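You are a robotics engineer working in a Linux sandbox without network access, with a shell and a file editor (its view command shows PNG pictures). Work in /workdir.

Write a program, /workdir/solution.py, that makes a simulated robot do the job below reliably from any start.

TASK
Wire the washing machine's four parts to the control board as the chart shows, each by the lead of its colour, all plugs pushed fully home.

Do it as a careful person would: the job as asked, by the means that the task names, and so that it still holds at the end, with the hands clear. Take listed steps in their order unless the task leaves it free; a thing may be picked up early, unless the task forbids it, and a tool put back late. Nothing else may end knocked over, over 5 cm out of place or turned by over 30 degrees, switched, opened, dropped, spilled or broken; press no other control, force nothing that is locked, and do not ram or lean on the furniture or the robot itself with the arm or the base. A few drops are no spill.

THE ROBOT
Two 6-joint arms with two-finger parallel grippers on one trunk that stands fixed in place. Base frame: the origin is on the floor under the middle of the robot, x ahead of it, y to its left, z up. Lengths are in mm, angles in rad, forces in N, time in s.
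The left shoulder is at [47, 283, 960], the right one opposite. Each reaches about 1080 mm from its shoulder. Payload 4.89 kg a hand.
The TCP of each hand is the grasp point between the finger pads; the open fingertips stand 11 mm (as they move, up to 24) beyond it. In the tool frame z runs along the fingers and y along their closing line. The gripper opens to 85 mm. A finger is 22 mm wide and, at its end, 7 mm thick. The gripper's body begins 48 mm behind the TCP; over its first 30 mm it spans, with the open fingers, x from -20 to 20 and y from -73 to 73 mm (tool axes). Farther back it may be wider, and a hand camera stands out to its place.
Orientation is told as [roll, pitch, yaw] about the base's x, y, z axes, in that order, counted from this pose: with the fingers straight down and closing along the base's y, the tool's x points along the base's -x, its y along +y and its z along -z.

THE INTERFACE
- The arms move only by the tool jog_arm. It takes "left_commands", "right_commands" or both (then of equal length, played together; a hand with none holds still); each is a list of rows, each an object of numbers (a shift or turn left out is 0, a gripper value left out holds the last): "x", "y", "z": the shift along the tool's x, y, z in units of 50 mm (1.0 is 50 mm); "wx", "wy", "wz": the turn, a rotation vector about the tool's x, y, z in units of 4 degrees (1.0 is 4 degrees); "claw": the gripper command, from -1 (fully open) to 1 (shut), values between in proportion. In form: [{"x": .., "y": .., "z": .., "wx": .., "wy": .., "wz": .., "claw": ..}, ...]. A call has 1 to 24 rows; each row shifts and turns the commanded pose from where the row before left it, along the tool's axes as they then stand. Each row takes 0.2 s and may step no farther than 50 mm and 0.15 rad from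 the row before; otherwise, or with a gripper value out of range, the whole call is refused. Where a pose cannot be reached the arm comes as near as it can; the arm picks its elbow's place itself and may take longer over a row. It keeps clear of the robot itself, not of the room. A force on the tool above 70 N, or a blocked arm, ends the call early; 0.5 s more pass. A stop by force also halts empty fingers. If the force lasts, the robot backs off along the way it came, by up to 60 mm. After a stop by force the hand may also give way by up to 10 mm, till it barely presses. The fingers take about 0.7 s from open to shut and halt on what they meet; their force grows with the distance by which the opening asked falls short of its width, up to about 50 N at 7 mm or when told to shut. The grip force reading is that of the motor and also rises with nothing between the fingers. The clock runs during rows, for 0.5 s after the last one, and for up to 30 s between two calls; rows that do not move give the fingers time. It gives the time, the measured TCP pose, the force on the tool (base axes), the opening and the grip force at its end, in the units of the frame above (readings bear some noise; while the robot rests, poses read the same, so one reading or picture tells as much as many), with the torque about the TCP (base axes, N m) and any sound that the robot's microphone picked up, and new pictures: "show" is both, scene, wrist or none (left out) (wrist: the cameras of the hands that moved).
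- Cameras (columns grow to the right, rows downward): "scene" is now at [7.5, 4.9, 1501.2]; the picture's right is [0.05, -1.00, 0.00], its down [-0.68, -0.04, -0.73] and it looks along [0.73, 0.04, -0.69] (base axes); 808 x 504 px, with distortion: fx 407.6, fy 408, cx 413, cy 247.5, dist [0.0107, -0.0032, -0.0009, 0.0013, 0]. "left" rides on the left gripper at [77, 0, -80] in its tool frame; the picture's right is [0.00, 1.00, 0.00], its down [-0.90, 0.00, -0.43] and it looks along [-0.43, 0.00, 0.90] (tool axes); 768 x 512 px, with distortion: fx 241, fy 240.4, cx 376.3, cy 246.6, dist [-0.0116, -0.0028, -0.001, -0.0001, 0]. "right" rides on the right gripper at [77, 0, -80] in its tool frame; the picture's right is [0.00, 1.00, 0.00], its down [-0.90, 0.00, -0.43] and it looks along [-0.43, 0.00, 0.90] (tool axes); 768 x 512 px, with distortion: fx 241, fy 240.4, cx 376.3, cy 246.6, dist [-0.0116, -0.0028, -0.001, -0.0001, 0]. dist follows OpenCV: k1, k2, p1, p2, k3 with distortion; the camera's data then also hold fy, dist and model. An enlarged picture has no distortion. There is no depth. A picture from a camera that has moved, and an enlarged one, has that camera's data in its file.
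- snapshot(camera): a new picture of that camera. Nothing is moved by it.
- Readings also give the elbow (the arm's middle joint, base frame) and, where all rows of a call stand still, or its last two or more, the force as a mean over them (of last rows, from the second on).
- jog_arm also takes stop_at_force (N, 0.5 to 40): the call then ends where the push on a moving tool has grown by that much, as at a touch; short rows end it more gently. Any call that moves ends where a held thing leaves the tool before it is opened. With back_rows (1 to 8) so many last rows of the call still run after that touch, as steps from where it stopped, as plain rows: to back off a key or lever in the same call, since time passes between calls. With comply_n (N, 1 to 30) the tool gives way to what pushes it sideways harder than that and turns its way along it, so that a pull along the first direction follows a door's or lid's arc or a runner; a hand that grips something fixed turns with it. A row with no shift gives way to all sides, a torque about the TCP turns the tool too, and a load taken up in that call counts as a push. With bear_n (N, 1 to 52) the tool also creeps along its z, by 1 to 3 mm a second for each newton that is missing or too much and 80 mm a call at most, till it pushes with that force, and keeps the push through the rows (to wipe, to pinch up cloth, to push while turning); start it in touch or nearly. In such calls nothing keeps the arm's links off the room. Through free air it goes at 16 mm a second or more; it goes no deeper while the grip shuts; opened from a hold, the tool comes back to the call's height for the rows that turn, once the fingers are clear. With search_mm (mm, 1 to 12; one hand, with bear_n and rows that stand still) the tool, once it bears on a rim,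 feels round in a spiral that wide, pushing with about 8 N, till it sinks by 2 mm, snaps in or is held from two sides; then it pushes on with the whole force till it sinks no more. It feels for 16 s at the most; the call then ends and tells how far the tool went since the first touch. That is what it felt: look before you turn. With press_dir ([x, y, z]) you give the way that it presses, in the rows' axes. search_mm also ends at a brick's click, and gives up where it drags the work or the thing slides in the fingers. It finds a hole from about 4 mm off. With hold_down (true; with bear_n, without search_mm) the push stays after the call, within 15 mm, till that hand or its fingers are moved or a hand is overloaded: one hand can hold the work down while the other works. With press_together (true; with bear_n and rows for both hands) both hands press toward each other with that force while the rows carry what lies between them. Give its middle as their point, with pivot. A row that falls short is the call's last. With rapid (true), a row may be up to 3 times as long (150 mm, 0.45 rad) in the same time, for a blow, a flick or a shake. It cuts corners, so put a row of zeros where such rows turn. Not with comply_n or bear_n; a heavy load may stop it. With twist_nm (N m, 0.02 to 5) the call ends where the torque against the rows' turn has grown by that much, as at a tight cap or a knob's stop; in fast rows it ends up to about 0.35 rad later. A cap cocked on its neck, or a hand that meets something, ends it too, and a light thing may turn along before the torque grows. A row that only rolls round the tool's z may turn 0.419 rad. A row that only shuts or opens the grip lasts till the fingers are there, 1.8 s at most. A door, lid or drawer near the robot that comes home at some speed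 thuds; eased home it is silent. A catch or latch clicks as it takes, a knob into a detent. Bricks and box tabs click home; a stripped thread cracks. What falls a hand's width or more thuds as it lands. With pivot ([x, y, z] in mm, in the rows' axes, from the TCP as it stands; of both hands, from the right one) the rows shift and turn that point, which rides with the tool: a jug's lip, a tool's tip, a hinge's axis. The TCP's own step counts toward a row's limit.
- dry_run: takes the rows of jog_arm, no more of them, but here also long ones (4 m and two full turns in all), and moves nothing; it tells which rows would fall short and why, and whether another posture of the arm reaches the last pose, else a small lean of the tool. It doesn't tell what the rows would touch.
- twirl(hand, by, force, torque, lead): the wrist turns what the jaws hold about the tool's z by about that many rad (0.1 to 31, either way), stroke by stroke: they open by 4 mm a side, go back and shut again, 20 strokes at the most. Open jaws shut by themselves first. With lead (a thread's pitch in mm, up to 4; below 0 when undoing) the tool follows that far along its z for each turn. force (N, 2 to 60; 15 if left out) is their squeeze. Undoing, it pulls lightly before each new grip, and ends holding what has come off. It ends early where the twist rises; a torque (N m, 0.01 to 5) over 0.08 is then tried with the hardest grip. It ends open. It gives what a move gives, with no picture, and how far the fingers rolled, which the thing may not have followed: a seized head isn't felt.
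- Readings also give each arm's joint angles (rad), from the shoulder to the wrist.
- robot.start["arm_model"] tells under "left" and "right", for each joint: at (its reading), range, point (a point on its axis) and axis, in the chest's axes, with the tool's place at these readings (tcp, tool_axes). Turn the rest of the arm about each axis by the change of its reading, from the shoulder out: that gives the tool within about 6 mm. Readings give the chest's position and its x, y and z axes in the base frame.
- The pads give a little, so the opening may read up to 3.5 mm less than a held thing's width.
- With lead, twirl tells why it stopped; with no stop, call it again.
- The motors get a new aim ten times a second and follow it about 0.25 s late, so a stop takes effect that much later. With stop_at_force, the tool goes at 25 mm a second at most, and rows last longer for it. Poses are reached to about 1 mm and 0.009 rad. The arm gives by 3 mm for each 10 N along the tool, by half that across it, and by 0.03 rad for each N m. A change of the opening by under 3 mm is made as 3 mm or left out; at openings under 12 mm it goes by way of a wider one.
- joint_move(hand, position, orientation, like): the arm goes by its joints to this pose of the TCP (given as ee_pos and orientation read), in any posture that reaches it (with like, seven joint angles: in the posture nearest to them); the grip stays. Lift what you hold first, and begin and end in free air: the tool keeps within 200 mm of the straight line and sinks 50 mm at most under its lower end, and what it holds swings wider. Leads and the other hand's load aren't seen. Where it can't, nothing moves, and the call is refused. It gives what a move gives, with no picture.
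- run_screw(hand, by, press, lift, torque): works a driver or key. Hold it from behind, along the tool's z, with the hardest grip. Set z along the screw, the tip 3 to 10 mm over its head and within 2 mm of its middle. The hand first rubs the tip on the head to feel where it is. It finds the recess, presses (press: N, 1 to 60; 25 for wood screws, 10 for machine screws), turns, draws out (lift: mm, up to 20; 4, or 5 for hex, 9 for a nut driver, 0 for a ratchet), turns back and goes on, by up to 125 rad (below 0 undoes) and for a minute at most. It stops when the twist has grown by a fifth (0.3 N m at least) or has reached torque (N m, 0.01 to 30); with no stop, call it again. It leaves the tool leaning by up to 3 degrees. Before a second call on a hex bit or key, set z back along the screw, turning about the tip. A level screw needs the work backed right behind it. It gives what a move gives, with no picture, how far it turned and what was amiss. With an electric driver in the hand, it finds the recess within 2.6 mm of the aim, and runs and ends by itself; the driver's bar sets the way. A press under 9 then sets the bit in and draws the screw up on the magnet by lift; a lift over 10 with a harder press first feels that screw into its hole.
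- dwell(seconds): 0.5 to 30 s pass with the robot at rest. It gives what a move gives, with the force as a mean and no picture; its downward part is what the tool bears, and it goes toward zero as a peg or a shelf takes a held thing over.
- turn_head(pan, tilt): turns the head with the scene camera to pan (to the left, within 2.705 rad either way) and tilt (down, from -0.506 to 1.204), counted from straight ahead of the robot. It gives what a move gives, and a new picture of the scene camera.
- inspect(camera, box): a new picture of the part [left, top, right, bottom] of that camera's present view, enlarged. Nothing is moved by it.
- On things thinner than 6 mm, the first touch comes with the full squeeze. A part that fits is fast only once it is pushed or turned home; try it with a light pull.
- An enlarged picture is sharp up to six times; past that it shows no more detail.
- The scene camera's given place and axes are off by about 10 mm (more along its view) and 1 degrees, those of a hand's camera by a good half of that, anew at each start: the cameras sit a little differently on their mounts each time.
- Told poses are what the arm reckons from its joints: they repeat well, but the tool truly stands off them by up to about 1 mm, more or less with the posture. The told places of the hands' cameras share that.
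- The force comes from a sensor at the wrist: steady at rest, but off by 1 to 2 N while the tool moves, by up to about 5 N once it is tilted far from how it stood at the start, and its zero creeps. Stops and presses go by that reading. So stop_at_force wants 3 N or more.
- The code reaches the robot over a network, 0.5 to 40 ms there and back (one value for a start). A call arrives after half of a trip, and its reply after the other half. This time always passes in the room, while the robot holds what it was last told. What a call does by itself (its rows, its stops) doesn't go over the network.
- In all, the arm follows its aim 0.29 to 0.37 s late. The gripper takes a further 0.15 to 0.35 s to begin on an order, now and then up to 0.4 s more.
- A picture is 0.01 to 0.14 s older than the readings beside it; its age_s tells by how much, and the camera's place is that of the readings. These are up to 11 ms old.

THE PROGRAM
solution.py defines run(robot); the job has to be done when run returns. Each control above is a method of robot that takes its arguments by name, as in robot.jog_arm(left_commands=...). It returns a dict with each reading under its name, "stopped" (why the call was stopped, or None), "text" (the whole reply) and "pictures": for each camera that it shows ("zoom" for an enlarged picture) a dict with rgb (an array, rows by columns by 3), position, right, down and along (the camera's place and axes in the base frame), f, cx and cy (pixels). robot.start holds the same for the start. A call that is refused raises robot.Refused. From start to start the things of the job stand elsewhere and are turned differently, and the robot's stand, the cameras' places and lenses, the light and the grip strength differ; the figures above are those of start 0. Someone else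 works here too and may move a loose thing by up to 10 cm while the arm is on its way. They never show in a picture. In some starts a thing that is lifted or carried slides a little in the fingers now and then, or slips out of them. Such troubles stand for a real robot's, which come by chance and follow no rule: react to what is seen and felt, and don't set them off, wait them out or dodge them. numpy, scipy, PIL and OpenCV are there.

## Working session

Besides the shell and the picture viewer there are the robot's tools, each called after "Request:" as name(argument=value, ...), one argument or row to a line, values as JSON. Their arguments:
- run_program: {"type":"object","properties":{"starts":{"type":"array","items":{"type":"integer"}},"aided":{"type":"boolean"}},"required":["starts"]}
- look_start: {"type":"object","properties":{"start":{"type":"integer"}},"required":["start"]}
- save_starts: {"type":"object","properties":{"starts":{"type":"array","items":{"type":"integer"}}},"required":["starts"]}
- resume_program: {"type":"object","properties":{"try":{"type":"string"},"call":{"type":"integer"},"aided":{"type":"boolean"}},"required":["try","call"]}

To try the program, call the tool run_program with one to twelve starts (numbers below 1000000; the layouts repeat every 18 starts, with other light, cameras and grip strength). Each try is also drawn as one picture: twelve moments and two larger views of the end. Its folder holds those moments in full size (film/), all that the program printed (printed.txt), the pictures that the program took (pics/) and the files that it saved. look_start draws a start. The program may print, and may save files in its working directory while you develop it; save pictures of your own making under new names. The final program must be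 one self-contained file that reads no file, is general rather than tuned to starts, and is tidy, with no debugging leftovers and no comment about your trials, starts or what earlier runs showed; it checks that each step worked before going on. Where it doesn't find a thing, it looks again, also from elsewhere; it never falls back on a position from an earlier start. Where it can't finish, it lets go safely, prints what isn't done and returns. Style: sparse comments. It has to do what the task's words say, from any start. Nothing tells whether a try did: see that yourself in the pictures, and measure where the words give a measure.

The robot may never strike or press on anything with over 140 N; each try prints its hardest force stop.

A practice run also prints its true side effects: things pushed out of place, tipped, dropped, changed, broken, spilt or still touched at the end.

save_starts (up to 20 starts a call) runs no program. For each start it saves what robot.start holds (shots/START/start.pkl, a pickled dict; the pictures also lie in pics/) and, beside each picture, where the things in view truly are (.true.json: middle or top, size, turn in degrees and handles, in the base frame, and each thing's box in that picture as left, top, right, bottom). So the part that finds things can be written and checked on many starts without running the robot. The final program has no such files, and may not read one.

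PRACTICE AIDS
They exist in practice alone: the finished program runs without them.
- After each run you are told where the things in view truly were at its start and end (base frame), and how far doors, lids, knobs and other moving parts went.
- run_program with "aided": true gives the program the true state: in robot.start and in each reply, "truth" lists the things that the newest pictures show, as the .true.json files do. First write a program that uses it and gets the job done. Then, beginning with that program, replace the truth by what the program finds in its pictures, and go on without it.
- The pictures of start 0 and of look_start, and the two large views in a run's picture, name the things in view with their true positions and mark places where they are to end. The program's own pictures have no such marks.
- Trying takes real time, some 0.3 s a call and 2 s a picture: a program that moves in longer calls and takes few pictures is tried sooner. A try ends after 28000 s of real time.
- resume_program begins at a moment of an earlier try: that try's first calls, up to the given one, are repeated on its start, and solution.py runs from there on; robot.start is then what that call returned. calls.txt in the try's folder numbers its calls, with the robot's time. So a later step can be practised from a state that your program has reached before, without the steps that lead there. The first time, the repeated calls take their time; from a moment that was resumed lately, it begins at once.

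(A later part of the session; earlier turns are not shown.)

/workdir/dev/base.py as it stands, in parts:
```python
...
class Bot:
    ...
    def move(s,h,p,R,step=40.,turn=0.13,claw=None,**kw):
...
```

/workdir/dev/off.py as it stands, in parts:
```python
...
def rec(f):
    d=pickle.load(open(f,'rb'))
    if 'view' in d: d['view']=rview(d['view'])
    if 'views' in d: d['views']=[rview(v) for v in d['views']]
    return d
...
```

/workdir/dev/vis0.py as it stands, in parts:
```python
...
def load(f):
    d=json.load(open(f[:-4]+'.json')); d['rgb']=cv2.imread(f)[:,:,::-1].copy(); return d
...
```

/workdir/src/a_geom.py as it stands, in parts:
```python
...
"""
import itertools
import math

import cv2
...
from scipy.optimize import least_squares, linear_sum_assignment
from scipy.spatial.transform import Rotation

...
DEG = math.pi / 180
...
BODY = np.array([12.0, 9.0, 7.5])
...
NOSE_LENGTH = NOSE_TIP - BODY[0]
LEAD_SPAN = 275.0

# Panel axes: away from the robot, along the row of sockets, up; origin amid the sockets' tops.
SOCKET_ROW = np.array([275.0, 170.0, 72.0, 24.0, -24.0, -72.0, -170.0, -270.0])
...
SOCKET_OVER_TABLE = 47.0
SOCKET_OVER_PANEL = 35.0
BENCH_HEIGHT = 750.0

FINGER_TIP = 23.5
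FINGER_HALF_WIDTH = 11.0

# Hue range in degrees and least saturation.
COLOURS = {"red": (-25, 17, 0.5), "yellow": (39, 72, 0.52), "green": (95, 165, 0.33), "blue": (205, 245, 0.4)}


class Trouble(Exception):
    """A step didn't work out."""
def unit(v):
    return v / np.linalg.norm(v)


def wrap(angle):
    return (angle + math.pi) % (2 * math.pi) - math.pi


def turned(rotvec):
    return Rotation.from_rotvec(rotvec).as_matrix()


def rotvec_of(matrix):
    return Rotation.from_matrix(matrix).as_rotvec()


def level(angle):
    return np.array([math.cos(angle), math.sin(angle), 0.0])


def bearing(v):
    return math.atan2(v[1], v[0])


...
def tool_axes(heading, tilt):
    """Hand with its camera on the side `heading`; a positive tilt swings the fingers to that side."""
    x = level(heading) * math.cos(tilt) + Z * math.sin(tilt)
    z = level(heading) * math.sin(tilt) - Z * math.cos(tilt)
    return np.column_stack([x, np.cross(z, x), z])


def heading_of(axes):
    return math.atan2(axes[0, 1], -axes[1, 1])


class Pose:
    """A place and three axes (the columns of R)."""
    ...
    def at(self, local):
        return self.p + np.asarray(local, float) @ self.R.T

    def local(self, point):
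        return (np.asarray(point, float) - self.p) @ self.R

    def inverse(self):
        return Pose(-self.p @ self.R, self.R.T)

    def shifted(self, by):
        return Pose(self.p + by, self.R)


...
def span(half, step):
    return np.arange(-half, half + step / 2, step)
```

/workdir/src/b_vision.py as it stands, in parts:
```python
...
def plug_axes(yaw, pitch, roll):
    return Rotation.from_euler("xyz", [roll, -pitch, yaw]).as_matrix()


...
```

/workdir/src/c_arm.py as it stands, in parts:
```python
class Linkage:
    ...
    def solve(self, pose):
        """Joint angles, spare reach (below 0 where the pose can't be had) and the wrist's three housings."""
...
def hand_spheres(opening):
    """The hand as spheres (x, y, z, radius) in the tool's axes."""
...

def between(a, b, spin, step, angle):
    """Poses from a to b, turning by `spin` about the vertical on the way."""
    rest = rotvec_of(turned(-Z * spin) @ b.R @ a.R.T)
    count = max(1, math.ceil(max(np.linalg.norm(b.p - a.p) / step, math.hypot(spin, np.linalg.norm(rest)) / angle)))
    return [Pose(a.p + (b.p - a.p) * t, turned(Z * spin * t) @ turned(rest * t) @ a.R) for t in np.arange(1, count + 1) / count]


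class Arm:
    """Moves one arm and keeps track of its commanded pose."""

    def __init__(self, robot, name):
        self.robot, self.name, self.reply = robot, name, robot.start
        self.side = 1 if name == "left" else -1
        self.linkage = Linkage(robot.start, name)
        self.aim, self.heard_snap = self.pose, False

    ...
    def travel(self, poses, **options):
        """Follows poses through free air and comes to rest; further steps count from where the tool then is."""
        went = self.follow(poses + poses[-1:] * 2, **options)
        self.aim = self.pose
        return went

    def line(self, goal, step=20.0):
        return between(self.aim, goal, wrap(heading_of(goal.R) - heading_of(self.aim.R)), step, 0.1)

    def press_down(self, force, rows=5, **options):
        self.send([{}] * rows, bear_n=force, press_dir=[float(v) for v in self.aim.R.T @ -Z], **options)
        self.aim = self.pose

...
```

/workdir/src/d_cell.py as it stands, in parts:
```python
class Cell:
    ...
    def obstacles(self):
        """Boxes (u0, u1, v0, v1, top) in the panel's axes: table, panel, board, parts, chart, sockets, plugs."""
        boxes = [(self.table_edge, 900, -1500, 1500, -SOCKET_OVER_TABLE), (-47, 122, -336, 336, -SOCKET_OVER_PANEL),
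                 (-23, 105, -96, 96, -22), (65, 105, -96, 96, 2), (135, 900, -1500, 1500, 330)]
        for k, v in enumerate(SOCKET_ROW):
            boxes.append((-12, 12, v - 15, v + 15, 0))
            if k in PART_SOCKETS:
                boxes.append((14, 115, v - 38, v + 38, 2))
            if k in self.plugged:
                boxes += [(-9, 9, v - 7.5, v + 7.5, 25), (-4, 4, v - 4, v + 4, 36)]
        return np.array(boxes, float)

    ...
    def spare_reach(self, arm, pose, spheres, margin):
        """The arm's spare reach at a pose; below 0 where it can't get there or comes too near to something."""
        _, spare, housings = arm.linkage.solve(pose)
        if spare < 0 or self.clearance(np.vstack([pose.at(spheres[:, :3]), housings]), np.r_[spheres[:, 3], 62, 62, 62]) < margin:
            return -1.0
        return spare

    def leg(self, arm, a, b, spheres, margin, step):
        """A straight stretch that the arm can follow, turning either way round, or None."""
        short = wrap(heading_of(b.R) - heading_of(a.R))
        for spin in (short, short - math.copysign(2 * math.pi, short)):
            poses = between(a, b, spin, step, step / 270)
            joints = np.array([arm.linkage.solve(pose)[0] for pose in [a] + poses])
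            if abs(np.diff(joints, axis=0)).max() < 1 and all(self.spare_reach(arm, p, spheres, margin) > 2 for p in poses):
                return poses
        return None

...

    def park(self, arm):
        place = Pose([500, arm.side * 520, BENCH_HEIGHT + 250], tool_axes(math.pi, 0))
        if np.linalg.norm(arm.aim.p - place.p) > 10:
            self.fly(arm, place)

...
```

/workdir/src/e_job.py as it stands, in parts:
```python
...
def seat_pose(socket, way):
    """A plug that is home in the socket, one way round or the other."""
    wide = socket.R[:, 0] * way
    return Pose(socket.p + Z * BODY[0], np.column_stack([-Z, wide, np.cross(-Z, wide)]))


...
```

View /workdir/v/a.png

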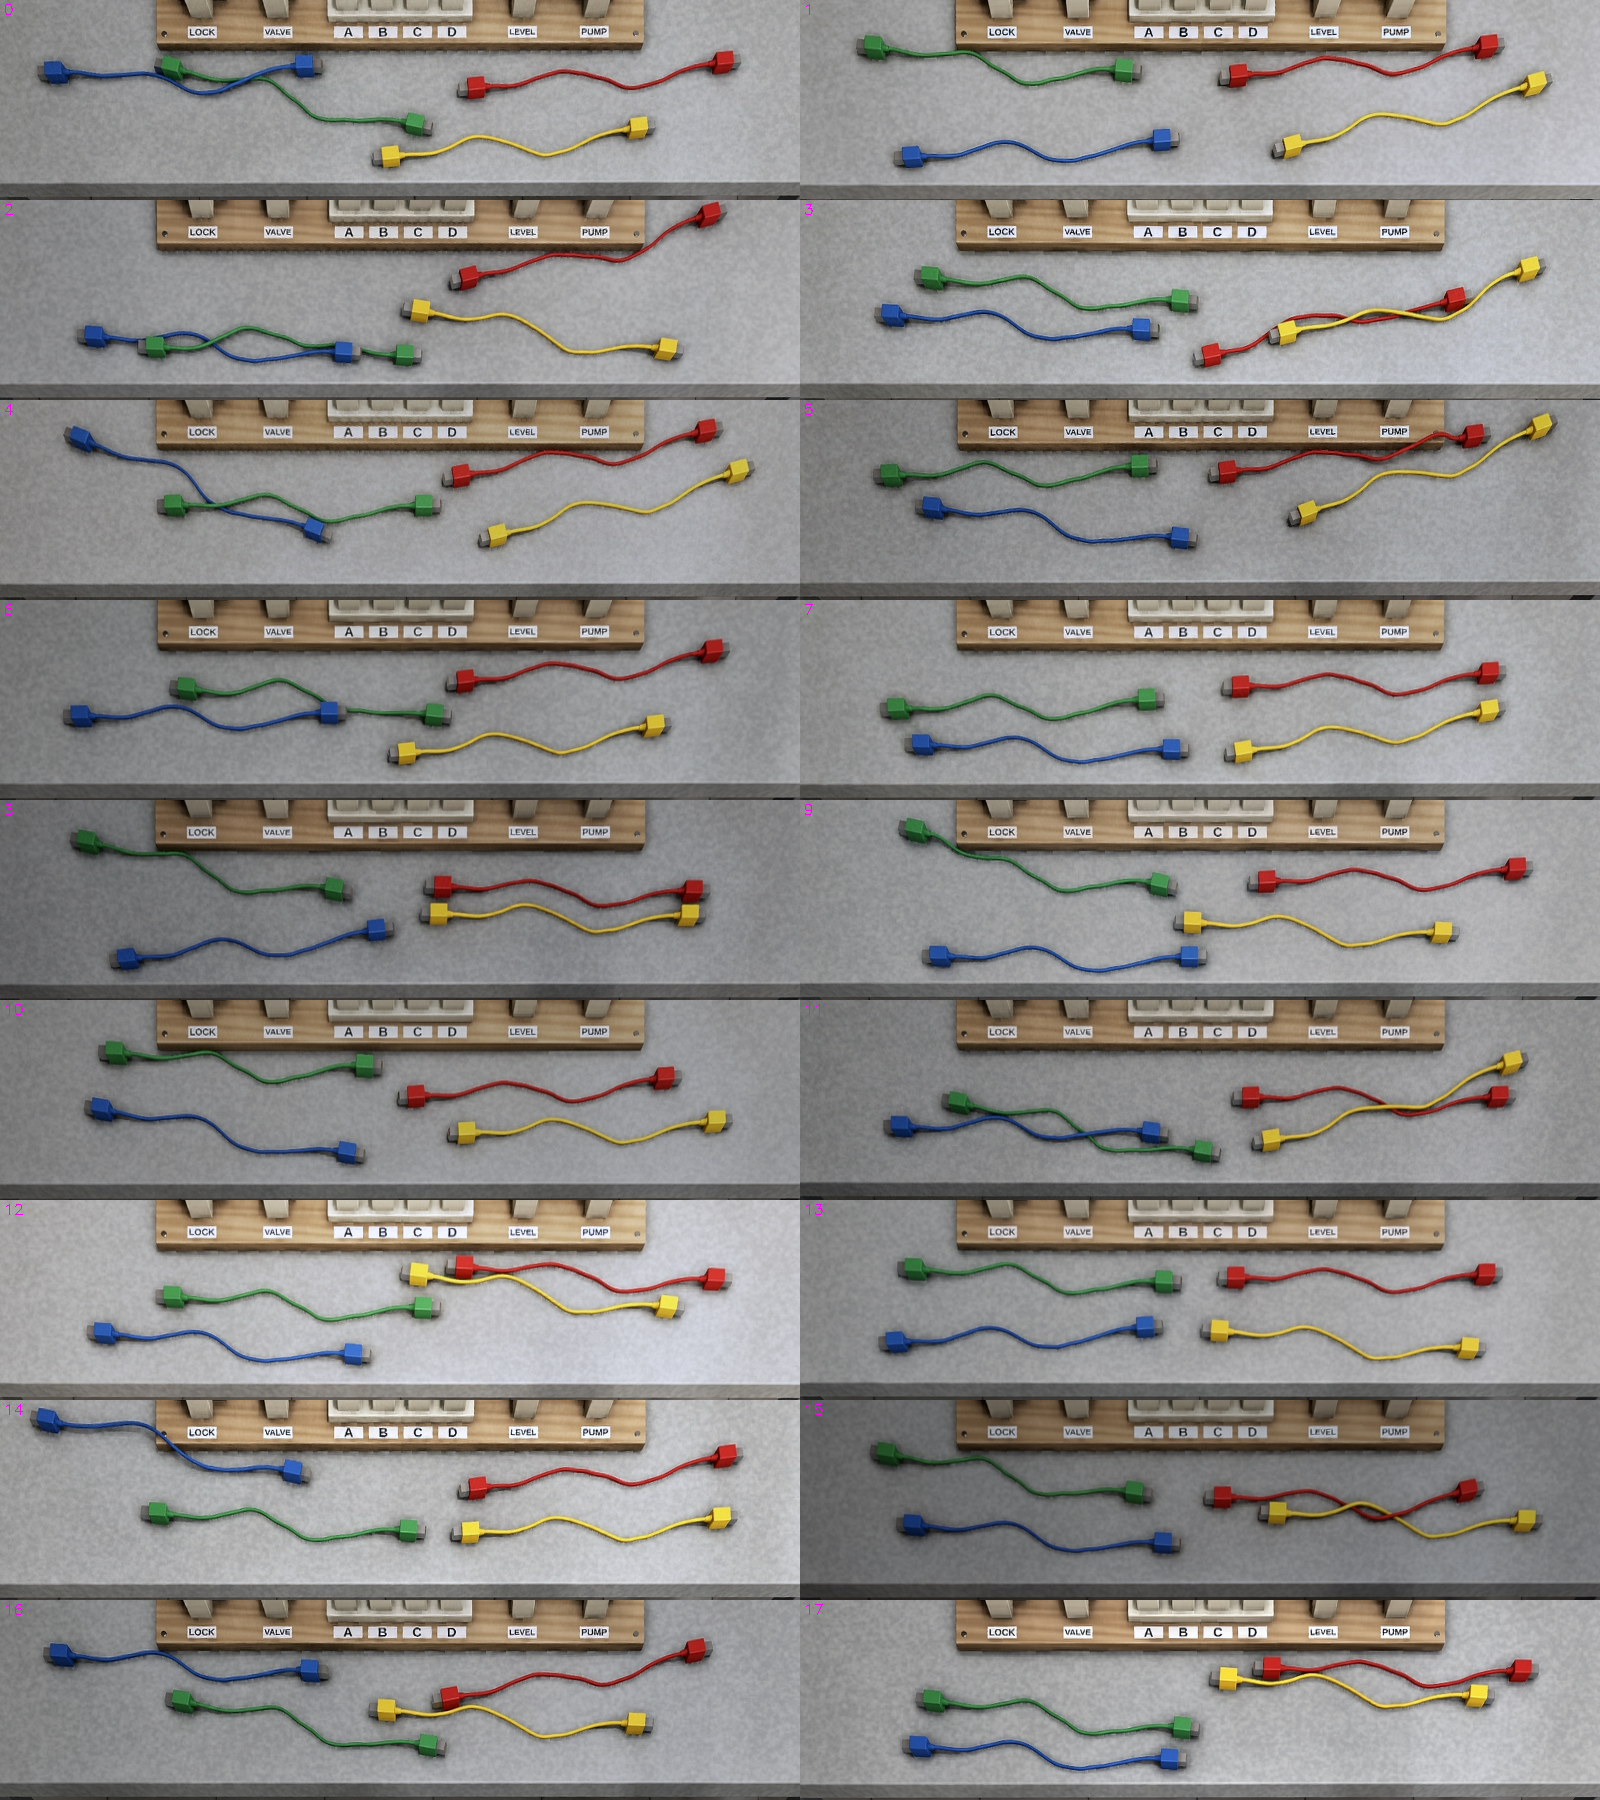

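```bash
cd /workdir && git init -q 2>/dev/null; mv src/e_job.py /tmp/src_v2/e_job_old.py; python3 - <<'E'
p='src/a_geom.py'; s=open(p).read()
s=s.replace("import itertools\nimport math\n","import collections\nimport itertools\nimport math\n")
s=s.replace("from scipy.spatial.transform import Rotation","from scipy.spatial import cKDTree\nfrom scipy.spatial.transform import Rotation")
s=s.replace("LEAD_SPAN = 275.0\n","""
# From plug to plug: a lead lying on the table, and one that stands up from a socket.
LEAD_LENGTH = 348.0
LEAD_SPAN = 278.0
""")
s=s.replace("BENCH_HEIGHT = 750.0\n","""BENCH_HEIGHT = 750.0
PANEL_FRONT = -47.0
PANEL_END = 336.0

# A plug is carried with its middle this high over the table, and waits this far before its socket.
CARRY_HEIGHT = 80.0
GATE = -42.0
""")
open(p,'w').write(s)
p='src/d_cell.py'; s=open(p).read()
s=s.replace("""-SOCKET_OVER_TABLE), (-47, 122, -336, 336, -SOCKET_OVER_PANEL),
""","""-SOCKET_OVER_TABLE),
                 (PANEL_FRONT, 122, -PANEL_END, PANEL_END, -SOCKET_OVER_PANEL),
""")
old=s[s.index("    def leg(self"):s.index("    def park(self")]
new='''    def passable(self, arm, poses, spheres, margin):
        joints = np.array([arm.linkage.solve(pose)[0] for pose in poses])
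        return abs(np.diff(joints, axis=0)).max() < 1 and all(self.spare_reach(arm, p, spheres, margin) > 2 for p in poses[1:])

    def leg(self, arm, a, b, margin):
        """A straight stretch that the empty hand can follow, turning either way round, or None."""
        short = spin_between(a.R, b.R)
        for spin in (short, short - math.copysign(2 * math.pi, short)):
            poses = between(a, b, spin, 36.0, 0.13)
            if self.passable(arm, [a] + poses, hand_spheres(arm.opening), margin):
                return poses
        return None

    def route(self, arm, goal):
        """Poses that lead the empty hand up, across and down to the goal, or None."""
        def stations(pose):
            for pull, upright in itertools.product((0, 60, 140), (False, True)):
                place = np.r_[pose.p[:2] + pull * unit(arm.linkage.base[:2] - pose.p[:2]), max(self.cruise, pose.p[2])]
                yield Pose(place, tool_axes(heading_of(pose.R), 0) if upright else pose.R)

        ups = enumerate(self.leg(arm, arm.aim, station, -3) for station in stations(arm.aim))
        downs = enumerate((station, self.leg(arm, station, goal, 0)) for station in stations(goal))
        for (_, up), (_, (station, down)) in sorted(itertools.product(ups, downs), key=lambda pair: pair[0][0] + pair[1][0]):
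            across = up and down and self.leg(arm, up[-1], station, 8)
            if across:
                return up + across + down
        return None

    def fly(self, arm, goal):
        poses = self.route(arm, goal)
        if poses is None or not arm.travel(poses):
            raise Trouble(f"the {arm.name} hand can't get to {np.round(goal.p)}")

'''
s=s.replace(old,new)
open(p,'w').write(s)

p='src/c_arm.py'; s=open(p).read()
old=s[s.index("def between("):s.index("class Arm:")]
new='''def spin_between(a, b):
    return wrap(heading_of(b) - heading_of(a))


def between(a, b, spin, step, angle):
    """Poses from a to b, turning by `spin` about the vertical on the way."""
    rest = rotvec_of(turned(-Z * spin) @ b.R @ a.R.T)
    count = max(1, math.ceil(max(np.linalg.norm(b.p - a.p) / step, math.hypot(spin, np.linalg.norm(rest)) / angle)))
    return [Pose(a.p + (b.p - a.p) * t, turned(Z * spin * t) @ turned(rest * t) @ a.R) for t in np.arange(1, count + 1) / count]


def line(a, b, step):
    return between(a, b, spin_between(a.R, b.R), step, 0.09)


'''
s=s.replace(old,new)
old=s[s.index("    def line(self, goal"):s.index("    def press_down")]
s=s.replace(old,"")
open(p,'w').write(s)
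E
cat > src/e_plan.py <<'E'


def stances(plug):
    """The plug's axes, turned so that the fingers close along y and come from z, each with its width."""
    nose = plug.R[:, 0]
    if abs(nose[2]) > 0.75:
        return [(plug @ rolled(roll), 2 * BODY[1 + roll // 90 % 2]) for roll in (0, 180, 90, 270)]
    wide_side_up = abs(plug.R[2, 2]) > abs(plug.R[2, 1])
    return [(Pose(plug.p, plug_axes(bearing(nose), math.asin(nose[2]), 0)), 2 * BODY[1 if wide_side_up else 2])]


def rolled(degrees):
    return Pose(np.zeros(3), plug_axes(0, 0, degrees * DEG))


class Grasp:
    """A way to take a plug, with the hand leaning over its cable; `grip` is the plug in the tool's axes."""

    def __init__(self, arm, stance, width, lean, rise, flipped=False):
        way = -1 if flipped else 1
        R = tool_axes(math.pi * flipped, way * lean * DEG)
        # The fingertip's rear corner dips beside the body; its front corner leaves room for a cable under it.
        corner = np.array([BODY[0] - 6 - 2 * FINGER_HALF_WIDTH * math.cos(lean * DEG), 0, rise + width / 2 - BODY[1] - BODY[2]])
        tool = Pose(corner + R @ [way * FINGER_HALF_WIDTH, 0, -FINGER_TIP], R)
        self.arm, self.width, self.opening = arm, width, width + 12
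        self.kind = (arm.name, lean, flipped)
        self.pose, self.grip = stance @ tool, tool.inverse() @ rolled(0 if width > BODY[1] + BODY[2] else 90)


def holding_spheres(grip):
    width = 2 * (BODY @ abs(grip.R[1]))
    return np.vstack([hand_spheres(width), np.r_[grip.p, 7], np.r_[grip.at(X * 20), 4]])


def seat_pose(socket, way):
    """A plug that is home in the socket, one way round or the other."""
    wide = socket.R[:, 0] * way
    return Pose(socket.p + Z * BODY[0], np.column_stack([-Z, wide, np.cross(-Z, wide)]))


def reach_cost(spare):
    return max(0.0, 1 - spare / 50) ** 2


def lane_points(start, lane, end, count):
    """Evenly spaced places (u, v) that lead over to a lane, along it and from there to the end."""
    corners = np.array([start[:2], (lane, 0.7 * start[1] + 0.3 * end[1]), (lane, end[1]), end[:2]])
    lengths = np.r_[0, np.cumsum(np.linalg.norm(np.diff(corners, axis=0), axis=1) + 1e-6)]
    count = max(count, math.ceil(lengths[-1] / 18))
    return np.column_stack([np.interp(np.arange(1, count + 1) / count * lengths[-1], lengths, c) for c in corners.T])


def within(points, centre, radius):
    offsets = points - centre
    return centre + offsets * np.minimum(1, radius / np.linalg.norm(offsets, axis=-1, keepdims=True))


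def trail(points, tail, last_reach):
    """The track of a lead's far plug as the near one passes the points, and by how much the lead is shoved."""
    track, shove = [tail], 0.0
    for point, reach in zip(points, np.linspace(LEAD_LENGTH, last_reach, len(points))):
        shove = max(shove, reach - np.linalg.norm(track[-1] - point))
        track.append(within(track[-1], point, reach))
    return np.array(track), shove


# `goal` is a socket's index or a pose on the table, `way` the tool's poses from the grasp to just short of it.
Move = collections.namedtuple("Move", "cost grasp goal way")


class Planner(Cell):
    """Chooses grasps and ways. The leads are springy, so they are pulled, never shoved or twisted if it can be helped."""

    def __init__(self, robot):
        super().__init__(robot)
        self.wiring, self.clutter = {}, {}
        self.setbacks = collections.Counter()
        self.prospects = {}

    def anchor(self, colour):
        """The socket that holds one end of the lead, or None."""
        return next((k for k in self.wiring[colour] if k in self.plugged), None)

    def free_sockets(self, colour):
        return [k for k in self.wiring[colour] if k not in self.plugged]

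    def place(self, pose):
        return self.panel.local(pose.p)[:2]

    def lying(self, place, yaw):
        return self.panel @ Pose([*place, BODY[2] - SOCKET_OVER_TABLE], plug_axes(yaw, 0, 0))

    def sprung(self, anchor, angle):
        """How the free plug comes to lie when its lead points that way from the socket."""
        place = (Y * SOCKET_ROW[anchor] + level(angle) * LEAD_SPAN)[:2]
        return self.lying(place, angle + math.copysign(12 * DEG, angle))

    def crowding(self, colour, plug):
        """0 where no other lead is near the fingers' places beside the plug, 1 where one lies there."""
        spots = self.panel.local(plug.at([[x, 0, 0] for x in (-12, 0)]))[:, :2]
        return float(np.clip((34 - self.clutter[colour].query(spots)[0].min()) / 12, 0, 1))

    def place_cost(self, colour, plug):
        u, v = self.place(plug)
        on_panel = np.clip(min(u - PANEL_FRONT + 45, PANEL_END + 45 - abs(v)) / 12, 0, 3)
        return self.crowding(colour, plug) + on_panel + max(0, self.table_edge + 65 - u) / 12

    def trail_cost(self, colour, track, shove):
        brushed = np.linalg.norm(np.diff(track, axis=0), axis=1) @ (self.clutter[colour].query(track[1:])[0] < 12)
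        return min(brushed / 150, 0.8) + max(0, shove - 35) / 20

    def grasps(self, colour, plug, leans, flips=(False,)):
        """Grasps that an arm can make, each with its cost; the first lean is the best."""
        found, rise = [], 5.5 if self.crowding(colour, plug) > 0.3 else 2.5
        for (stance, width), arm, lean, flipped in itertools.product(stances(plug), self.arms, leans, flips):
            for higher in (0, 3):
                grasp = Grasp(arm, stance, width, lean, rise + higher, flipped)
                spare = min(self.spare_reach(arm, grasp.pose.shifted(Z * up), hand_spheres(grasp.opening), 0.5) for up in (0, 70))
                if spare > 8:
                    found.append((reach_cost(spare) + abs(lean - leans[0]) / 30 + higher / 6 + self.setbacks[colour, grasp.kind], grasp))
                if spare > 8 or arm.linkage.solve(grasp.pose)[1] < 8:
                    break
        return found

    def at_gate(self, home):
        return home.shifted(self.panel.R[:, 0] * GATE + Z * (CARRY_HEIGHT - SOCKET_OVER_TABLE - BODY[0]))

    def homes(self, colour, arm, grip, target):
        """The tool's poses, with their costs, for a plug held like this that is home in the target socket."""
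        toward_partner = unit(self.holes[sum(self.wiring[colour]) - target] - self.holes[target])
        for way in (1, -1):
            pose = seat_pose(self.socket(target), way) @ grip.inverse()
            spare = min(self.spare_reach(arm, p, hand_spheres(30), 0.3) for p in (pose, pose.shifted(-35 * pose.R[:, 2])))
            if spare > 4:
                yield reach_cost(spare) + 2 * max(0, level(heading_of(pose.R)) @ toward_partner), pose

    def insertions(self, colour, plug, target):
        """Cost, grasp and home pose for each way to put the plug straight into the target socket."""
        return sorted(((cost + extra + (spin_between(grasp.pose.R, home.R) / 2) ** 2, grasp, home)
                       for cost, grasp in self.grasps(colour, plug, (58, 64, 52, 46, 40, 34))
                       for extra, home in self.homes(colour, grasp.arm, grasp.grip, target)), key=lambda option: option[0])

    def prospect(self, colour, anchor, angle):
        """The cost of the lead's second plug if the lead comes to point that way from its first socket."""
        total = 0.0
        for step in (math.floor(angle / (5 * DEG)), math.ceil(angle / (5 * DEG))):
            if (anchor, step) not in self.prospects:
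                options = self.insertions(colour, self.sprung(anchor, step * 5 * DEG), sum(self.wiring[colour]) - anchor)
                self.prospects[anchor, step] = min([option[0] for option in options] + [3.0])
            total += self.prospects[anchor, step] / 2
        return total + self.place_cost(colour, self.sprung(anchor, angle))

    def best_lane(self, colour, plug, tail, target):
        """Cost and lane for pulling a lead to the target socket, by where that leaves its other plug."""
        if tail is None:
            return 0.0, GATE
        found, socket = [], np.array([0, SOCKET_ROW[target]])
        for lane in np.arange(-65, self.table_edge + 35, -25):
            track, shove = trail(lane_points(self.place(plug), lane, socket, 16), self.place(tail), LEAD_SPAN)
            cost = self.trail_cost(colour, track, shove)
            found.append((cost + (self.prospect(colour, target, bearing(track[-1] - socket)) if cost < 5 else 5), lane))
        return min(found)

    def wirings(self, colour, plug, tail, limit):
        """Cost, grasp, target, home pose and lane for each way to plug this end in that costs less than the limit."""
        found = []
        for target in self.free_sockets(colour):
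            cost, lane = self.best_lane(colour, plug, tail, target)
            if cost < limit:
                found += [(cost + extra, grasp, target, home, lane) for extra, grasp, home in self.insertions(colour, plug, target)]
        return sorted((option for option in found if option[0] < limit), key=lambda option: option[0])

    def carry_way(self, colour, arm, start, grip, lane, goal):
        """Tool poses that take a held plug up, along the lane and over the goal, or None."""
        lifted = start.shifted(Z * max(self.table + CARRY_HEIGHT - (start @ grip).p[2], 0))
        turns = len(line(Pose(goal.p, start.R), goal, 1.0))
        points = lane_points(self.place(start @ grip), lane, self.place(goal @ grip), turns)
        if self.anchor(colour) is not None:
            points = within(points, np.array([0, SOCKET_ROW[self.anchor(colour)]]), LEAD_SPAN + 2)
        heights = np.linspace((lifted @ grip).p[2], self.table + CARRY_HEIGHT, len(points)) - self.panel.p[2]
        axes = [pose.R for pose in line(Pose(np.zeros(3), start.R), Pose(X * (len(points) - 1e-6), goal.R), 1.0)]
        poses = line(start, lifted, 12.0) + [Pose(self.panel.at([*point, z]) - R @ grip.p, R) for point, z, R in zip(points, heights, axes)]
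        return poses if self.passable(arm, [start] + poses, holding_spheres(grip), 1) else None

    def resting_places(self, colour, plug, tail):
        """Cost and pose of the places on the table from which the lead's wiring can go on, the best first."""
        anchor, found = self.anchor(colour), []
        if anchor is not None:
            side = np.sign(SOCKET_ROW[self.free_sockets(colour)[0]] - SOCKET_ROW[anchor])
            for angle in side * np.arange(107.5, 140, 5) * DEG:
                cost = self.prospect(colour, anchor, angle) + self.setbacks[colour, round(angle, 2)]
                found.append((cost, self.lying(self.place(self.sprung(anchor, angle)), angle)))
            return sorted(found, key=lambda option: option[0])
        start, end, states = self.place(plug), self.place(tail), []
        for place in itertools.product(np.arange(-100, self.table_edge + 55, -30), span(480, 40.0)):
            track, shove = trail(lane_points(start, place[0], place, 4), end, LEAD_LENGTH)
            yaw = bearing(place - track[-1])
            rest = self.lying(place, yaw)
            trailed = tail if np.linalg.norm(track[-1] - end) < 30 else self.lying(track[-1], yaw + math.pi)
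            cost = self.trail_cost(colour, track, shove) + self.place_cost(colour, rest) + np.linalg.norm(place - start) / 800
            states.append((cost + 2 - 2 * rest.R[:, 0] @ unit(plug.p - tail.p), rest, trailed))
        limit = 12.0
        for cost, rest, trailed in sorted(states, key=lambda state: state[0]):
            options = [option for ends in ((rest, trailed), (trailed, rest)) if cost < limit
                       for option in self.wirings(colour, *ends, limit - cost)[:1]]
            if options:
                found.append((cost + min(option[0] for option in options), rest))
                limit = min(limit, found[-1][0] + 0.3)
        return sorted(found, key=lambda option: option[0])

    def set_down(self, colour, arm, start, grip, rest):
        """The tool's pose that lays the held plug at `rest`, and the way there; or None."""
        for roll in (0, 180, 90, 270):
            pose = (rest @ rolled(roll) @ grip.inverse()).shifted(Z * (2.5 if roll % 180 else 1.0))
            if pose.R[2, 2] < -0.3 and abs(pose.R[2, 1]) < 0.2 and self.spare_reach(arm, pose, hand_spheres(32), -1) > 8:
                way = self.carry_way(colour, arm, start, grip, self.place(rest)[0], pose)
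                if way:
                    return pose, way
        return None

    def direct_move(self, colour, plug, tail):
        for cost, grasp, target, home, lane in self.wirings(colour, plug, tail, 9.0):
            way = self.carry_way(colour, grasp.arm, grasp.pose, grasp.grip, lane, self.at_gate(home))
            if way:
                return Move(cost + self.crowding(colour, plug), grasp, target, way)
        return Move(math.inf, None, None, None)

    def shifting_move(self, colour, plug, tail):
        grasps = self.grasps(colour, plug, (15, 0, 35, 55), (False, True))
        places = self.resting_places(colour, plug, tail) if grasps else []
        base = 1.3 + self.crowding(colour, plug) + 0.6 * self.setbacks[colour, "shifted"]
        for (cost, grasp), (extra, rest) in sorted(itertools.product(grasps, places), key=lambda pair: pair[0][0] + pair[1][0]):
            landing = self.set_down(colour, grasp.arm, grasp.pose, grasp.grip, rest)
            if landing:
                return Move(base + cost + extra, grasp, *landing)
        return Move(math.inf, None, None, None)

    def best_move(self, colour, ends):
        """The best move for one of the given (plug, other loose plug or None), and its index."""
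        moves = [(self.direct_move(colour, *pair), k) for k, pair in enumerate(ends)]
        if min(move.cost for move, _ in moves) > 1.8:
            moves += [(self.shifting_move(colour, *pair), k) for k, pair in enumerate(ends)]
        return min(moves, key=lambda option: option[0].cost)
E
cat > dev/plan0.py <<'E'
exec(open('/workdir/dev/off.py').read())
for f in ('d_cell','e_plan'): exec(open(f'/workdir/src/{f}.py').read())
class FakeRobot:
    def __init__(s,i): s.start=pickle.load(open(f'/workdir/shots/{i}/start.pkl','rb'))
def planner(i,cls=None):
    c=(cls or Planner)(FakeRobot(i)); d=rec(f'/workdir/dev/cells/{i}.pkl')
    c.panel,c.holes,c.table_edge=Pose(*d['panel']),d['holes'],d['edge']; c.views=d['views']
    c.wiring={'red': (3, 0), 'yellow': (2, 6), 'green': (5, 7), 'blue': (4, 1)}
    c.clutter={k:cKDTree([[9e3,9e3]]) for k in COLOURS}
    return c
E
cat > dev/p1.py <<'E'
exec(open('/workdir/dev/plan0.py').read())
for i in (0,1,2,3,6,7,10,16):
    c=planner(i); print(i,c.panel.p)
    for colour,anchor,done in (('blue',4,()),('yellow',2,(4,1)),('green',7,(4,1,2,6)),('red',0,(4,1,2,6,5,7))):
        c.plugged={k:1 for k in done+(anchor,)}
        t=sum(c.wiring[colour])-anchor; side=np.sign(SOCKET_ROW[t]-SOCKET_ROW[anchor]); out=[]
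        for phi in range(15,50,5):
            o=c.insertions(colour,c.sprung(anchor,side*(90+phi)*DEG),t)
            out.append(f"{o[0][0]:.1f}{o[0][1].kind[0][0]}{o[0][1].kind[1]}{'' if heading_of(o[0][2].R)*side>0 else '!'}" if o else '-')
        print('  ',colour.ljust(7),' '.join(x.ljust(8) for x in out))
E
time python3 dev/p1.py
```

```text
0 [839.14  39.51 787.07]
   blue    -        0.3l52   0.3l52   0.3l52   0.3l58   0.3l58   0.3l58  
   yellow  -        1.0r40   0.9r40   0.8r40   0.8r40   0.8r40   0.8r40  
   green   -        -        3.6r58!  3.5r58!  3.3r58!  3.2r58!  3.2r58! 
   red     -        -        3.6l58!  3.5l58!  3.3l58!  3.2l58!  3.2l58! 
1 [ 890.98 -111.05  785.6 ]
   blue    -        -        4.8r40!  4.5r40!  4.2r40!  4.0r40!  3.8r40! 
   yellow  -        0.7r40   0.7r40   0.7r46   0.7r46   0.7r46   0.7r46  
   green   -        -        3.6r58!  3.5r58!  3.4r58!  3.2r58!  3.2r58! 
   red     -        -        -        -        -        -        -       
2 [ 839.77 -110.91  786.58]
   blue    -        1.4l40   1.2l40   1.1l40   1.0l40   0.9l40   0.9l40  
   yellow  -        0.5r46   0.3r52   0.2r58   0.2r58   0.2r58   0.2r58  
   green   -        -        0.1r58   0.2r58   0.2r58   0.2r58   0.3r58  
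   red     -        -        3.6l58!  3.5l58!  1.4r40   1.3r40   1.2r40  
3 [889.88  38.74 786.54]
   blue    -        0.8l40   0.8l40   0.8l40   0.8l40   0.7l46   0.7l46  
   yellow  -        -        -        -        -        -        -       
   green   -        -        4.0r52!  3.8r52!  3.7r52!  3.5r52!  3.4r52! 
   red     -        -        3.7l58!  3.5l58!  3.4l58!  3.3l58!  3.2l58! 
6 [890.32 -61.24 787.06]
   blue    -        -        -        -        -        1.4l40   1.3l40  
   yellow  -        1.0r40   0.9r40   0.9r40   0.8r40   0.8r40   0.8r40  
   green   -        -        3.6r58!  3.5r58!  3.4r58!  3.3r58!  3.2r58! 
   red     -        -        4.2l58!  4.1l58!  3.9l58!  3.8l58!  3.6l58! 
7 [839.99  -9.69 786.73]
   blue    -        0.6l46   0.5l46   0.5l46   0.5l52   0.5l52   0.5l52  
   yellow  -        0.7r40   0.7r46   0.6r46   0.6r46   0.6r46   0.6r46  
   green   -        -        3.6r58!  3.5r58!  3.3r58!  3.2r58!  3.2r58! 
   red     -        -        3.6l58!  3.5l58!  3.3l58!  3.2l58!  3.2l58! 
10 [889.77 -11.62 786.64]
   blue    -        1.3l40   1.1l40   1.0l40   0.9l40   0.9l40   0.9l40  
   yellow  -        -        -        1.3r40   1.2r40   1.1r40   1.0r40  
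   green   -        -        3.8r58!  3.6r58!  3.5r58!  3.4r58!  3.2r58! 
   red     -        -        3.8l58!  3.7l58!  3.6l58!  3.4l58!  3.3l58! 
16 [840.98  89.85 786.87]
   blue    -        0.3l52   0.1l58   0.1l58   0.2l58   0.2l58   0.2l58  
   yellow  -        -        -        3.5l58!  1.4r40   1.3r40   1.2r40  
   green   -        -        3.6r58!  3.5r58!  3.3r58!  3.2r58!  3.2r58! 
   red     -        -        0.9l58   0.9l58   1.0l58   1.0l58   1.1l58  
real	0m3.598s
user	0m3.374s
sys	0m0.170s
```

```bash
cd /workdir && cat > dev/p1.py <<'E'
exec(open('/workdir/dev/plan0.py').read())
L=planner(0).arms[0].linkage; print(L.upper,L.fore,L.knuckle,L.offset,L.hand_length)
for i in (2,5,7,0,16,1,6,10,3):
    c=planner(i); print(i,c.panel.p)
    for colour,done in (('blue',()),('yellow',(4,1)),('green',(4,1,2,6)),('red',(4,1,2,6,5,7))):
      row=[]
      for anchor in c.wiring[colour]:
        c.plugged={k:1 for k in done+(anchor,)}
        t=sum(c.wiring[colour])-anchor; side=np.sign(SOCKET_ROW[t]-SOCKET_ROW[anchor]); out=[]
        for skew in (0,20):
          for phi in (22,30,38):
            P=c.sprung(anchor,side*(90+phi)*DEG); P=Pose(P.p,turned(-Z*side*skew*DEG)@P.R)
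            o=c.insertions(colour,P,t)
            out.append(f"{o[0][0]:.1f}{o[0][1].kind[0][0]}{o[0][1].kind[1]}{'' if heading_of(o[0][2].R)*side>0 else '!'}" if o else '-')
          out.append(':')
        row.append(f'->{t} '+''.join(x.ljust(8) if x!=':' else ': ' for x in out))
      print('  ',colour.ljust(7),' | '.join(row))
E
time python3 dev/p1.py
```

```text
424.97412671336156 392.00331946386626 100.07100583590397 -134.03108241998993 242.05100581292945
2 [ 839.77 -110.91  786.58]
   blue    ->1 1.3l40  1.1l40  1.0l40  : 0.5l46  0.6l46  0.6l46  :  | ->4 0.7r40  0.6r46  0.6r46  : 0.0r58  0.1r58  0.2r58  : 
   yellow  ->6 0.3r52  0.2r58  0.2r58  : 0.0r58  0.0r58  0.1r58  :  | ->2 4.0r46! 3.5r58! 3.3r58! : 4.1r58! 3.9r58! 3.7r58! : 
   green   ->7 0.3r52  0.1r58  0.2r58  : 0.0r58  0.0r58  0.1r58  :  | ->5 3.8r52! 0.2r58  0.2r58  : 0.1r58  0.1r58  0.1r58  : 
   red     ->0 0.8l40  0.7l40  0.8l46  : 0.2l58  0.3l52  0.3l52  :  | ->3 -       3.5l58! 1.3r40  : 0.7r40  0.7r40  0.8r40  : 
5 [839.52 -60.8  786.68]
   blue    ->1 0.8l40  0.7l40  0.7l46  : 0.2l58  0.3l52  0.3l52  :  | ->4 0.9r40  0.8r40  0.8r40  : 0.3r52  0.4r52  0.5r46  : 
   yellow  ->6 0.5r52  0.4r52  0.4r52  : 0.0r58  0.0r58  0.1r58  :  | ->2 4.0r46! 3.5r58! 3.3r58! : 4.1r58! 3.9r58! 3.7r58! : 
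   green   ->7 0.3r52  0.1r58  0.2r58  : 0.0r58  0.0r58  0.1r58  :  | ->5 3.8r52! 0.6r58  0.7r58  : 0.4r64  0.4r64  0.5r64  : 
   red     ->0 0.6l46  0.5l46  0.5l52  : 0.0l58  0.0l58  0.1l58  :  | ->3 -       3.5l58! 3.3l58! : 4.1l58! 3.9l58! 3.7l58! : 
7 [839.99  -9.69 786.73]
   blue    ->1 0.5l46  0.5l46  0.5l52  : 0.0l58  0.0l58  0.1l58  :  | ->4 3.8l52! 3.5l58! 1.3r40  : 0.7r40  0.7r40  0.7r40  : 
   yellow  ->6 0.7r40  0.6r46  0.6r46  : 0.0r58  0.1r58  0.2r58  :  | ->2 4.0r46! 3.5r58! 3.3r58! : 0.8l40  0.9l40  0.9l40  : 
   green   ->7 0.3r52  0.1r58  0.2r58  : 0.0r58  0.0r58  0.1r58  :  | ->5 3.8r52! 3.5r58! 3.3r58! : 4.1r58! 3.9r58! 3.7r58! : 
   red     ->0 0.5l46  0.3l52  0.3l58  : 0.0l58  0.0l58  0.1l58  :  | ->3 -       3.5l58! 3.3l58! : 4.1l58! 3.9l58! 3.7l58! : 
0 [839.14  39.51 787.07]
   blue    ->1 0.3l52  0.3l52  0.3l58  : 0.0l58  0.0l58  0.1l58  :  | ->4 3.8l52! 3.5l58! 3.3l58! : 1.3r40  1.3r40  3.7l58! : 
   yellow  ->6 1.0r40  0.8r40  0.8r40  : 0.3r52  0.4r46  0.5r46  :  | ->2 1.2l40  1.0l40  0.9l40  : 0.5l46  0.5l46  0.6l46  : 
   green   ->7 0.3r52  0.2r58  0.2r58  : 0.0r58  0.0r58  0.1r58  :  | ->5 3.8r52! 3.5r58! 3.3r58! : 4.1r58! 3.9r58! 3.7r58! : 
   red     ->0 0.5l46  0.1l58  0.2l58  : 0.0l58  0.0l58  0.1l58  :  | ->3 -       3.5l58! 3.3l58! : 4.1l58! 3.9l58! 3.7l58! : 
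16 [840.98  89.85 786.87]
   blue    ->1 0.1l58  0.1l58  0.2l58  : 0.0l58  0.0l58  0.1l58  :  | ->4 3.8l52! 3.5l58! 3.3l58! : 4.1l58! 3.9l58! 3.7l58! : 
   yellow  ->6 -       3.5l58! 1.3r40  : 0.7r40  0.7r40  0.8r40  :  | ->2 0.7l40  0.7l40  0.7l46  : 0.1l58  0.2l52  0.3l52  : 
   green   ->7 0.5r46  0.5r52  0.4r52  : 0.0r58  0.0r58  0.1r58  :  | ->5 3.8r52! 3.5r58! 3.3r58! : 4.1r58! 3.9r58! 3.7r58! : 
   red     ->0 0.5l46  0.1l58  0.2l58  : 0.0l58  0.0l58  0.1l58  :  | ->3 -       0.9l58  1.0l58  : 0.6l64  0.6l64  0.7l64  : 
1 [ 890.98 -111.05  785.6 ]
   blue    ->1 -       4.5r40! 4.1r40! : 1.2l40  1.2l40  1.3l40  :  | ->4 -       1.3r40  1.1r40  : 0.5r46  0.6r46  0.6r46  : 
   yellow  ->6 0.7r40  0.7r46  0.7r46  : 0.0r58  0.0r58  0.1r58  :  | ->2 4.0r46! 3.6r58! 3.4r58! : 4.1r58! 3.9r58! 3.7r58! : 
   green   ->7 0.3r52  0.3r58  0.2r58  : 0.0r58  0.0r58  0.1r58  :  | ->5 3.8r52! 3.5r58! 3.3r58! : 1.0r64  1.0r64  1.0r64  : 
   red     ->0 1.4l34  1.2l34  1.1l34  : 0.7l40  0.7l40  0.7l40  :  | ->3 -       -       -       : 4.5l58! 4.3l58! 4.1l58! : 
6 [890.32 -61.24 787.06]
   blue    ->1 -       -       1.4l40  : 0.7l40  0.7l40  0.7l40  :  | ->4 -       -       4.4l40! : 0.9r40  0.9r40  0.9r40  : 
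   yellow  ->6 1.0r40  0.9r40  0.8r40  : 0.2r58  0.3r52  0.4r52  :  | ->2 4.1r46! 3.8r52! 3.6r52! : 4.1r58! 3.9r58! 3.7r58! : 
   green   ->7 0.4r52  0.4r52  0.4r52  : 0.0r58  0.0r58  0.1r58  :  | ->5 3.8r52! 3.5r58! 3.3r58! : 4.1r58! 3.9r58! 3.7r58! : 
   red     ->0 1.0l34  0.9l34  0.9l40  : 0.4l52  0.4l46  0.5l46  :  | ->3 -       4.1l58! 3.8l58! : 4.2l58! 4.0l58! 3.8l58! : 
10 [889.77 -11.62 786.64]
   blue    ->1 1.2l40  1.0l40  0.9l40  : 0.4l52  0.4l46  0.5l46  :  | ->4 4.7l46! 4.3l46! 3.9l46! : 4.1l58! 4.0l58! 3.8l58! : 
   yellow  ->6 -       1.3r40  1.1r40  : 0.5r46  0.6r46  0.6r46  :  | ->2 4.4r46! 4.1r46! 3.8r46! : 4.3r58! 4.1r58! 3.9r58! : 
   green   ->7 0.6r46  0.5r46  0.5r52  : 0.0r58  0.0r58  0.1r58  :  | ->5 3.9r52! 3.6r58! 3.4r58! : 4.1r58! 3.9r58! 3.7r58! : 
   red     ->0 0.8l40  0.8l40  0.8l46  : 0.1l58  0.1l58  0.3l52  :  | ->3 -       3.7l58! 3.5l58! : 4.1l58! 3.9l58! 3.7l58! : 
3 [889.88  38.74 786.54]
   blue    ->1 0.8l40  0.8l40  0.8l46  : 0.0l58  0.1l58  0.3l58  :  | ->4 4.2l52! 3.9l52! 3.7l52! : 4.1l58! 3.9l58! 3.7l58! : 
   yellow  ->6 -       -       -       : 0.9r40  0.9r40  0.9r40  :  | ->2 -       4.7r40! 4.2r40! : 1.1l40  1.1l40  1.2l40  : 
   green   ->7 0.7r40  0.7r40  0.7r46  : 0.0r58  0.1r58  0.1r58  :  | ->5 4.1r52! 3.8r52! 3.6r52! : 4.1r58! 3.9r58! 3.7r58! : 
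   red     ->0 0.6l46  0.6l46  0.6l46  : 0.0l58  0.0l58  0.1l58  :  | ->3 -       3.5l58! 3.3l58! : 4.1l58! 3.9l58! 3.7l58! : 
real	0m6.767s
user	0m6.695s
sys	0m0.104s
```

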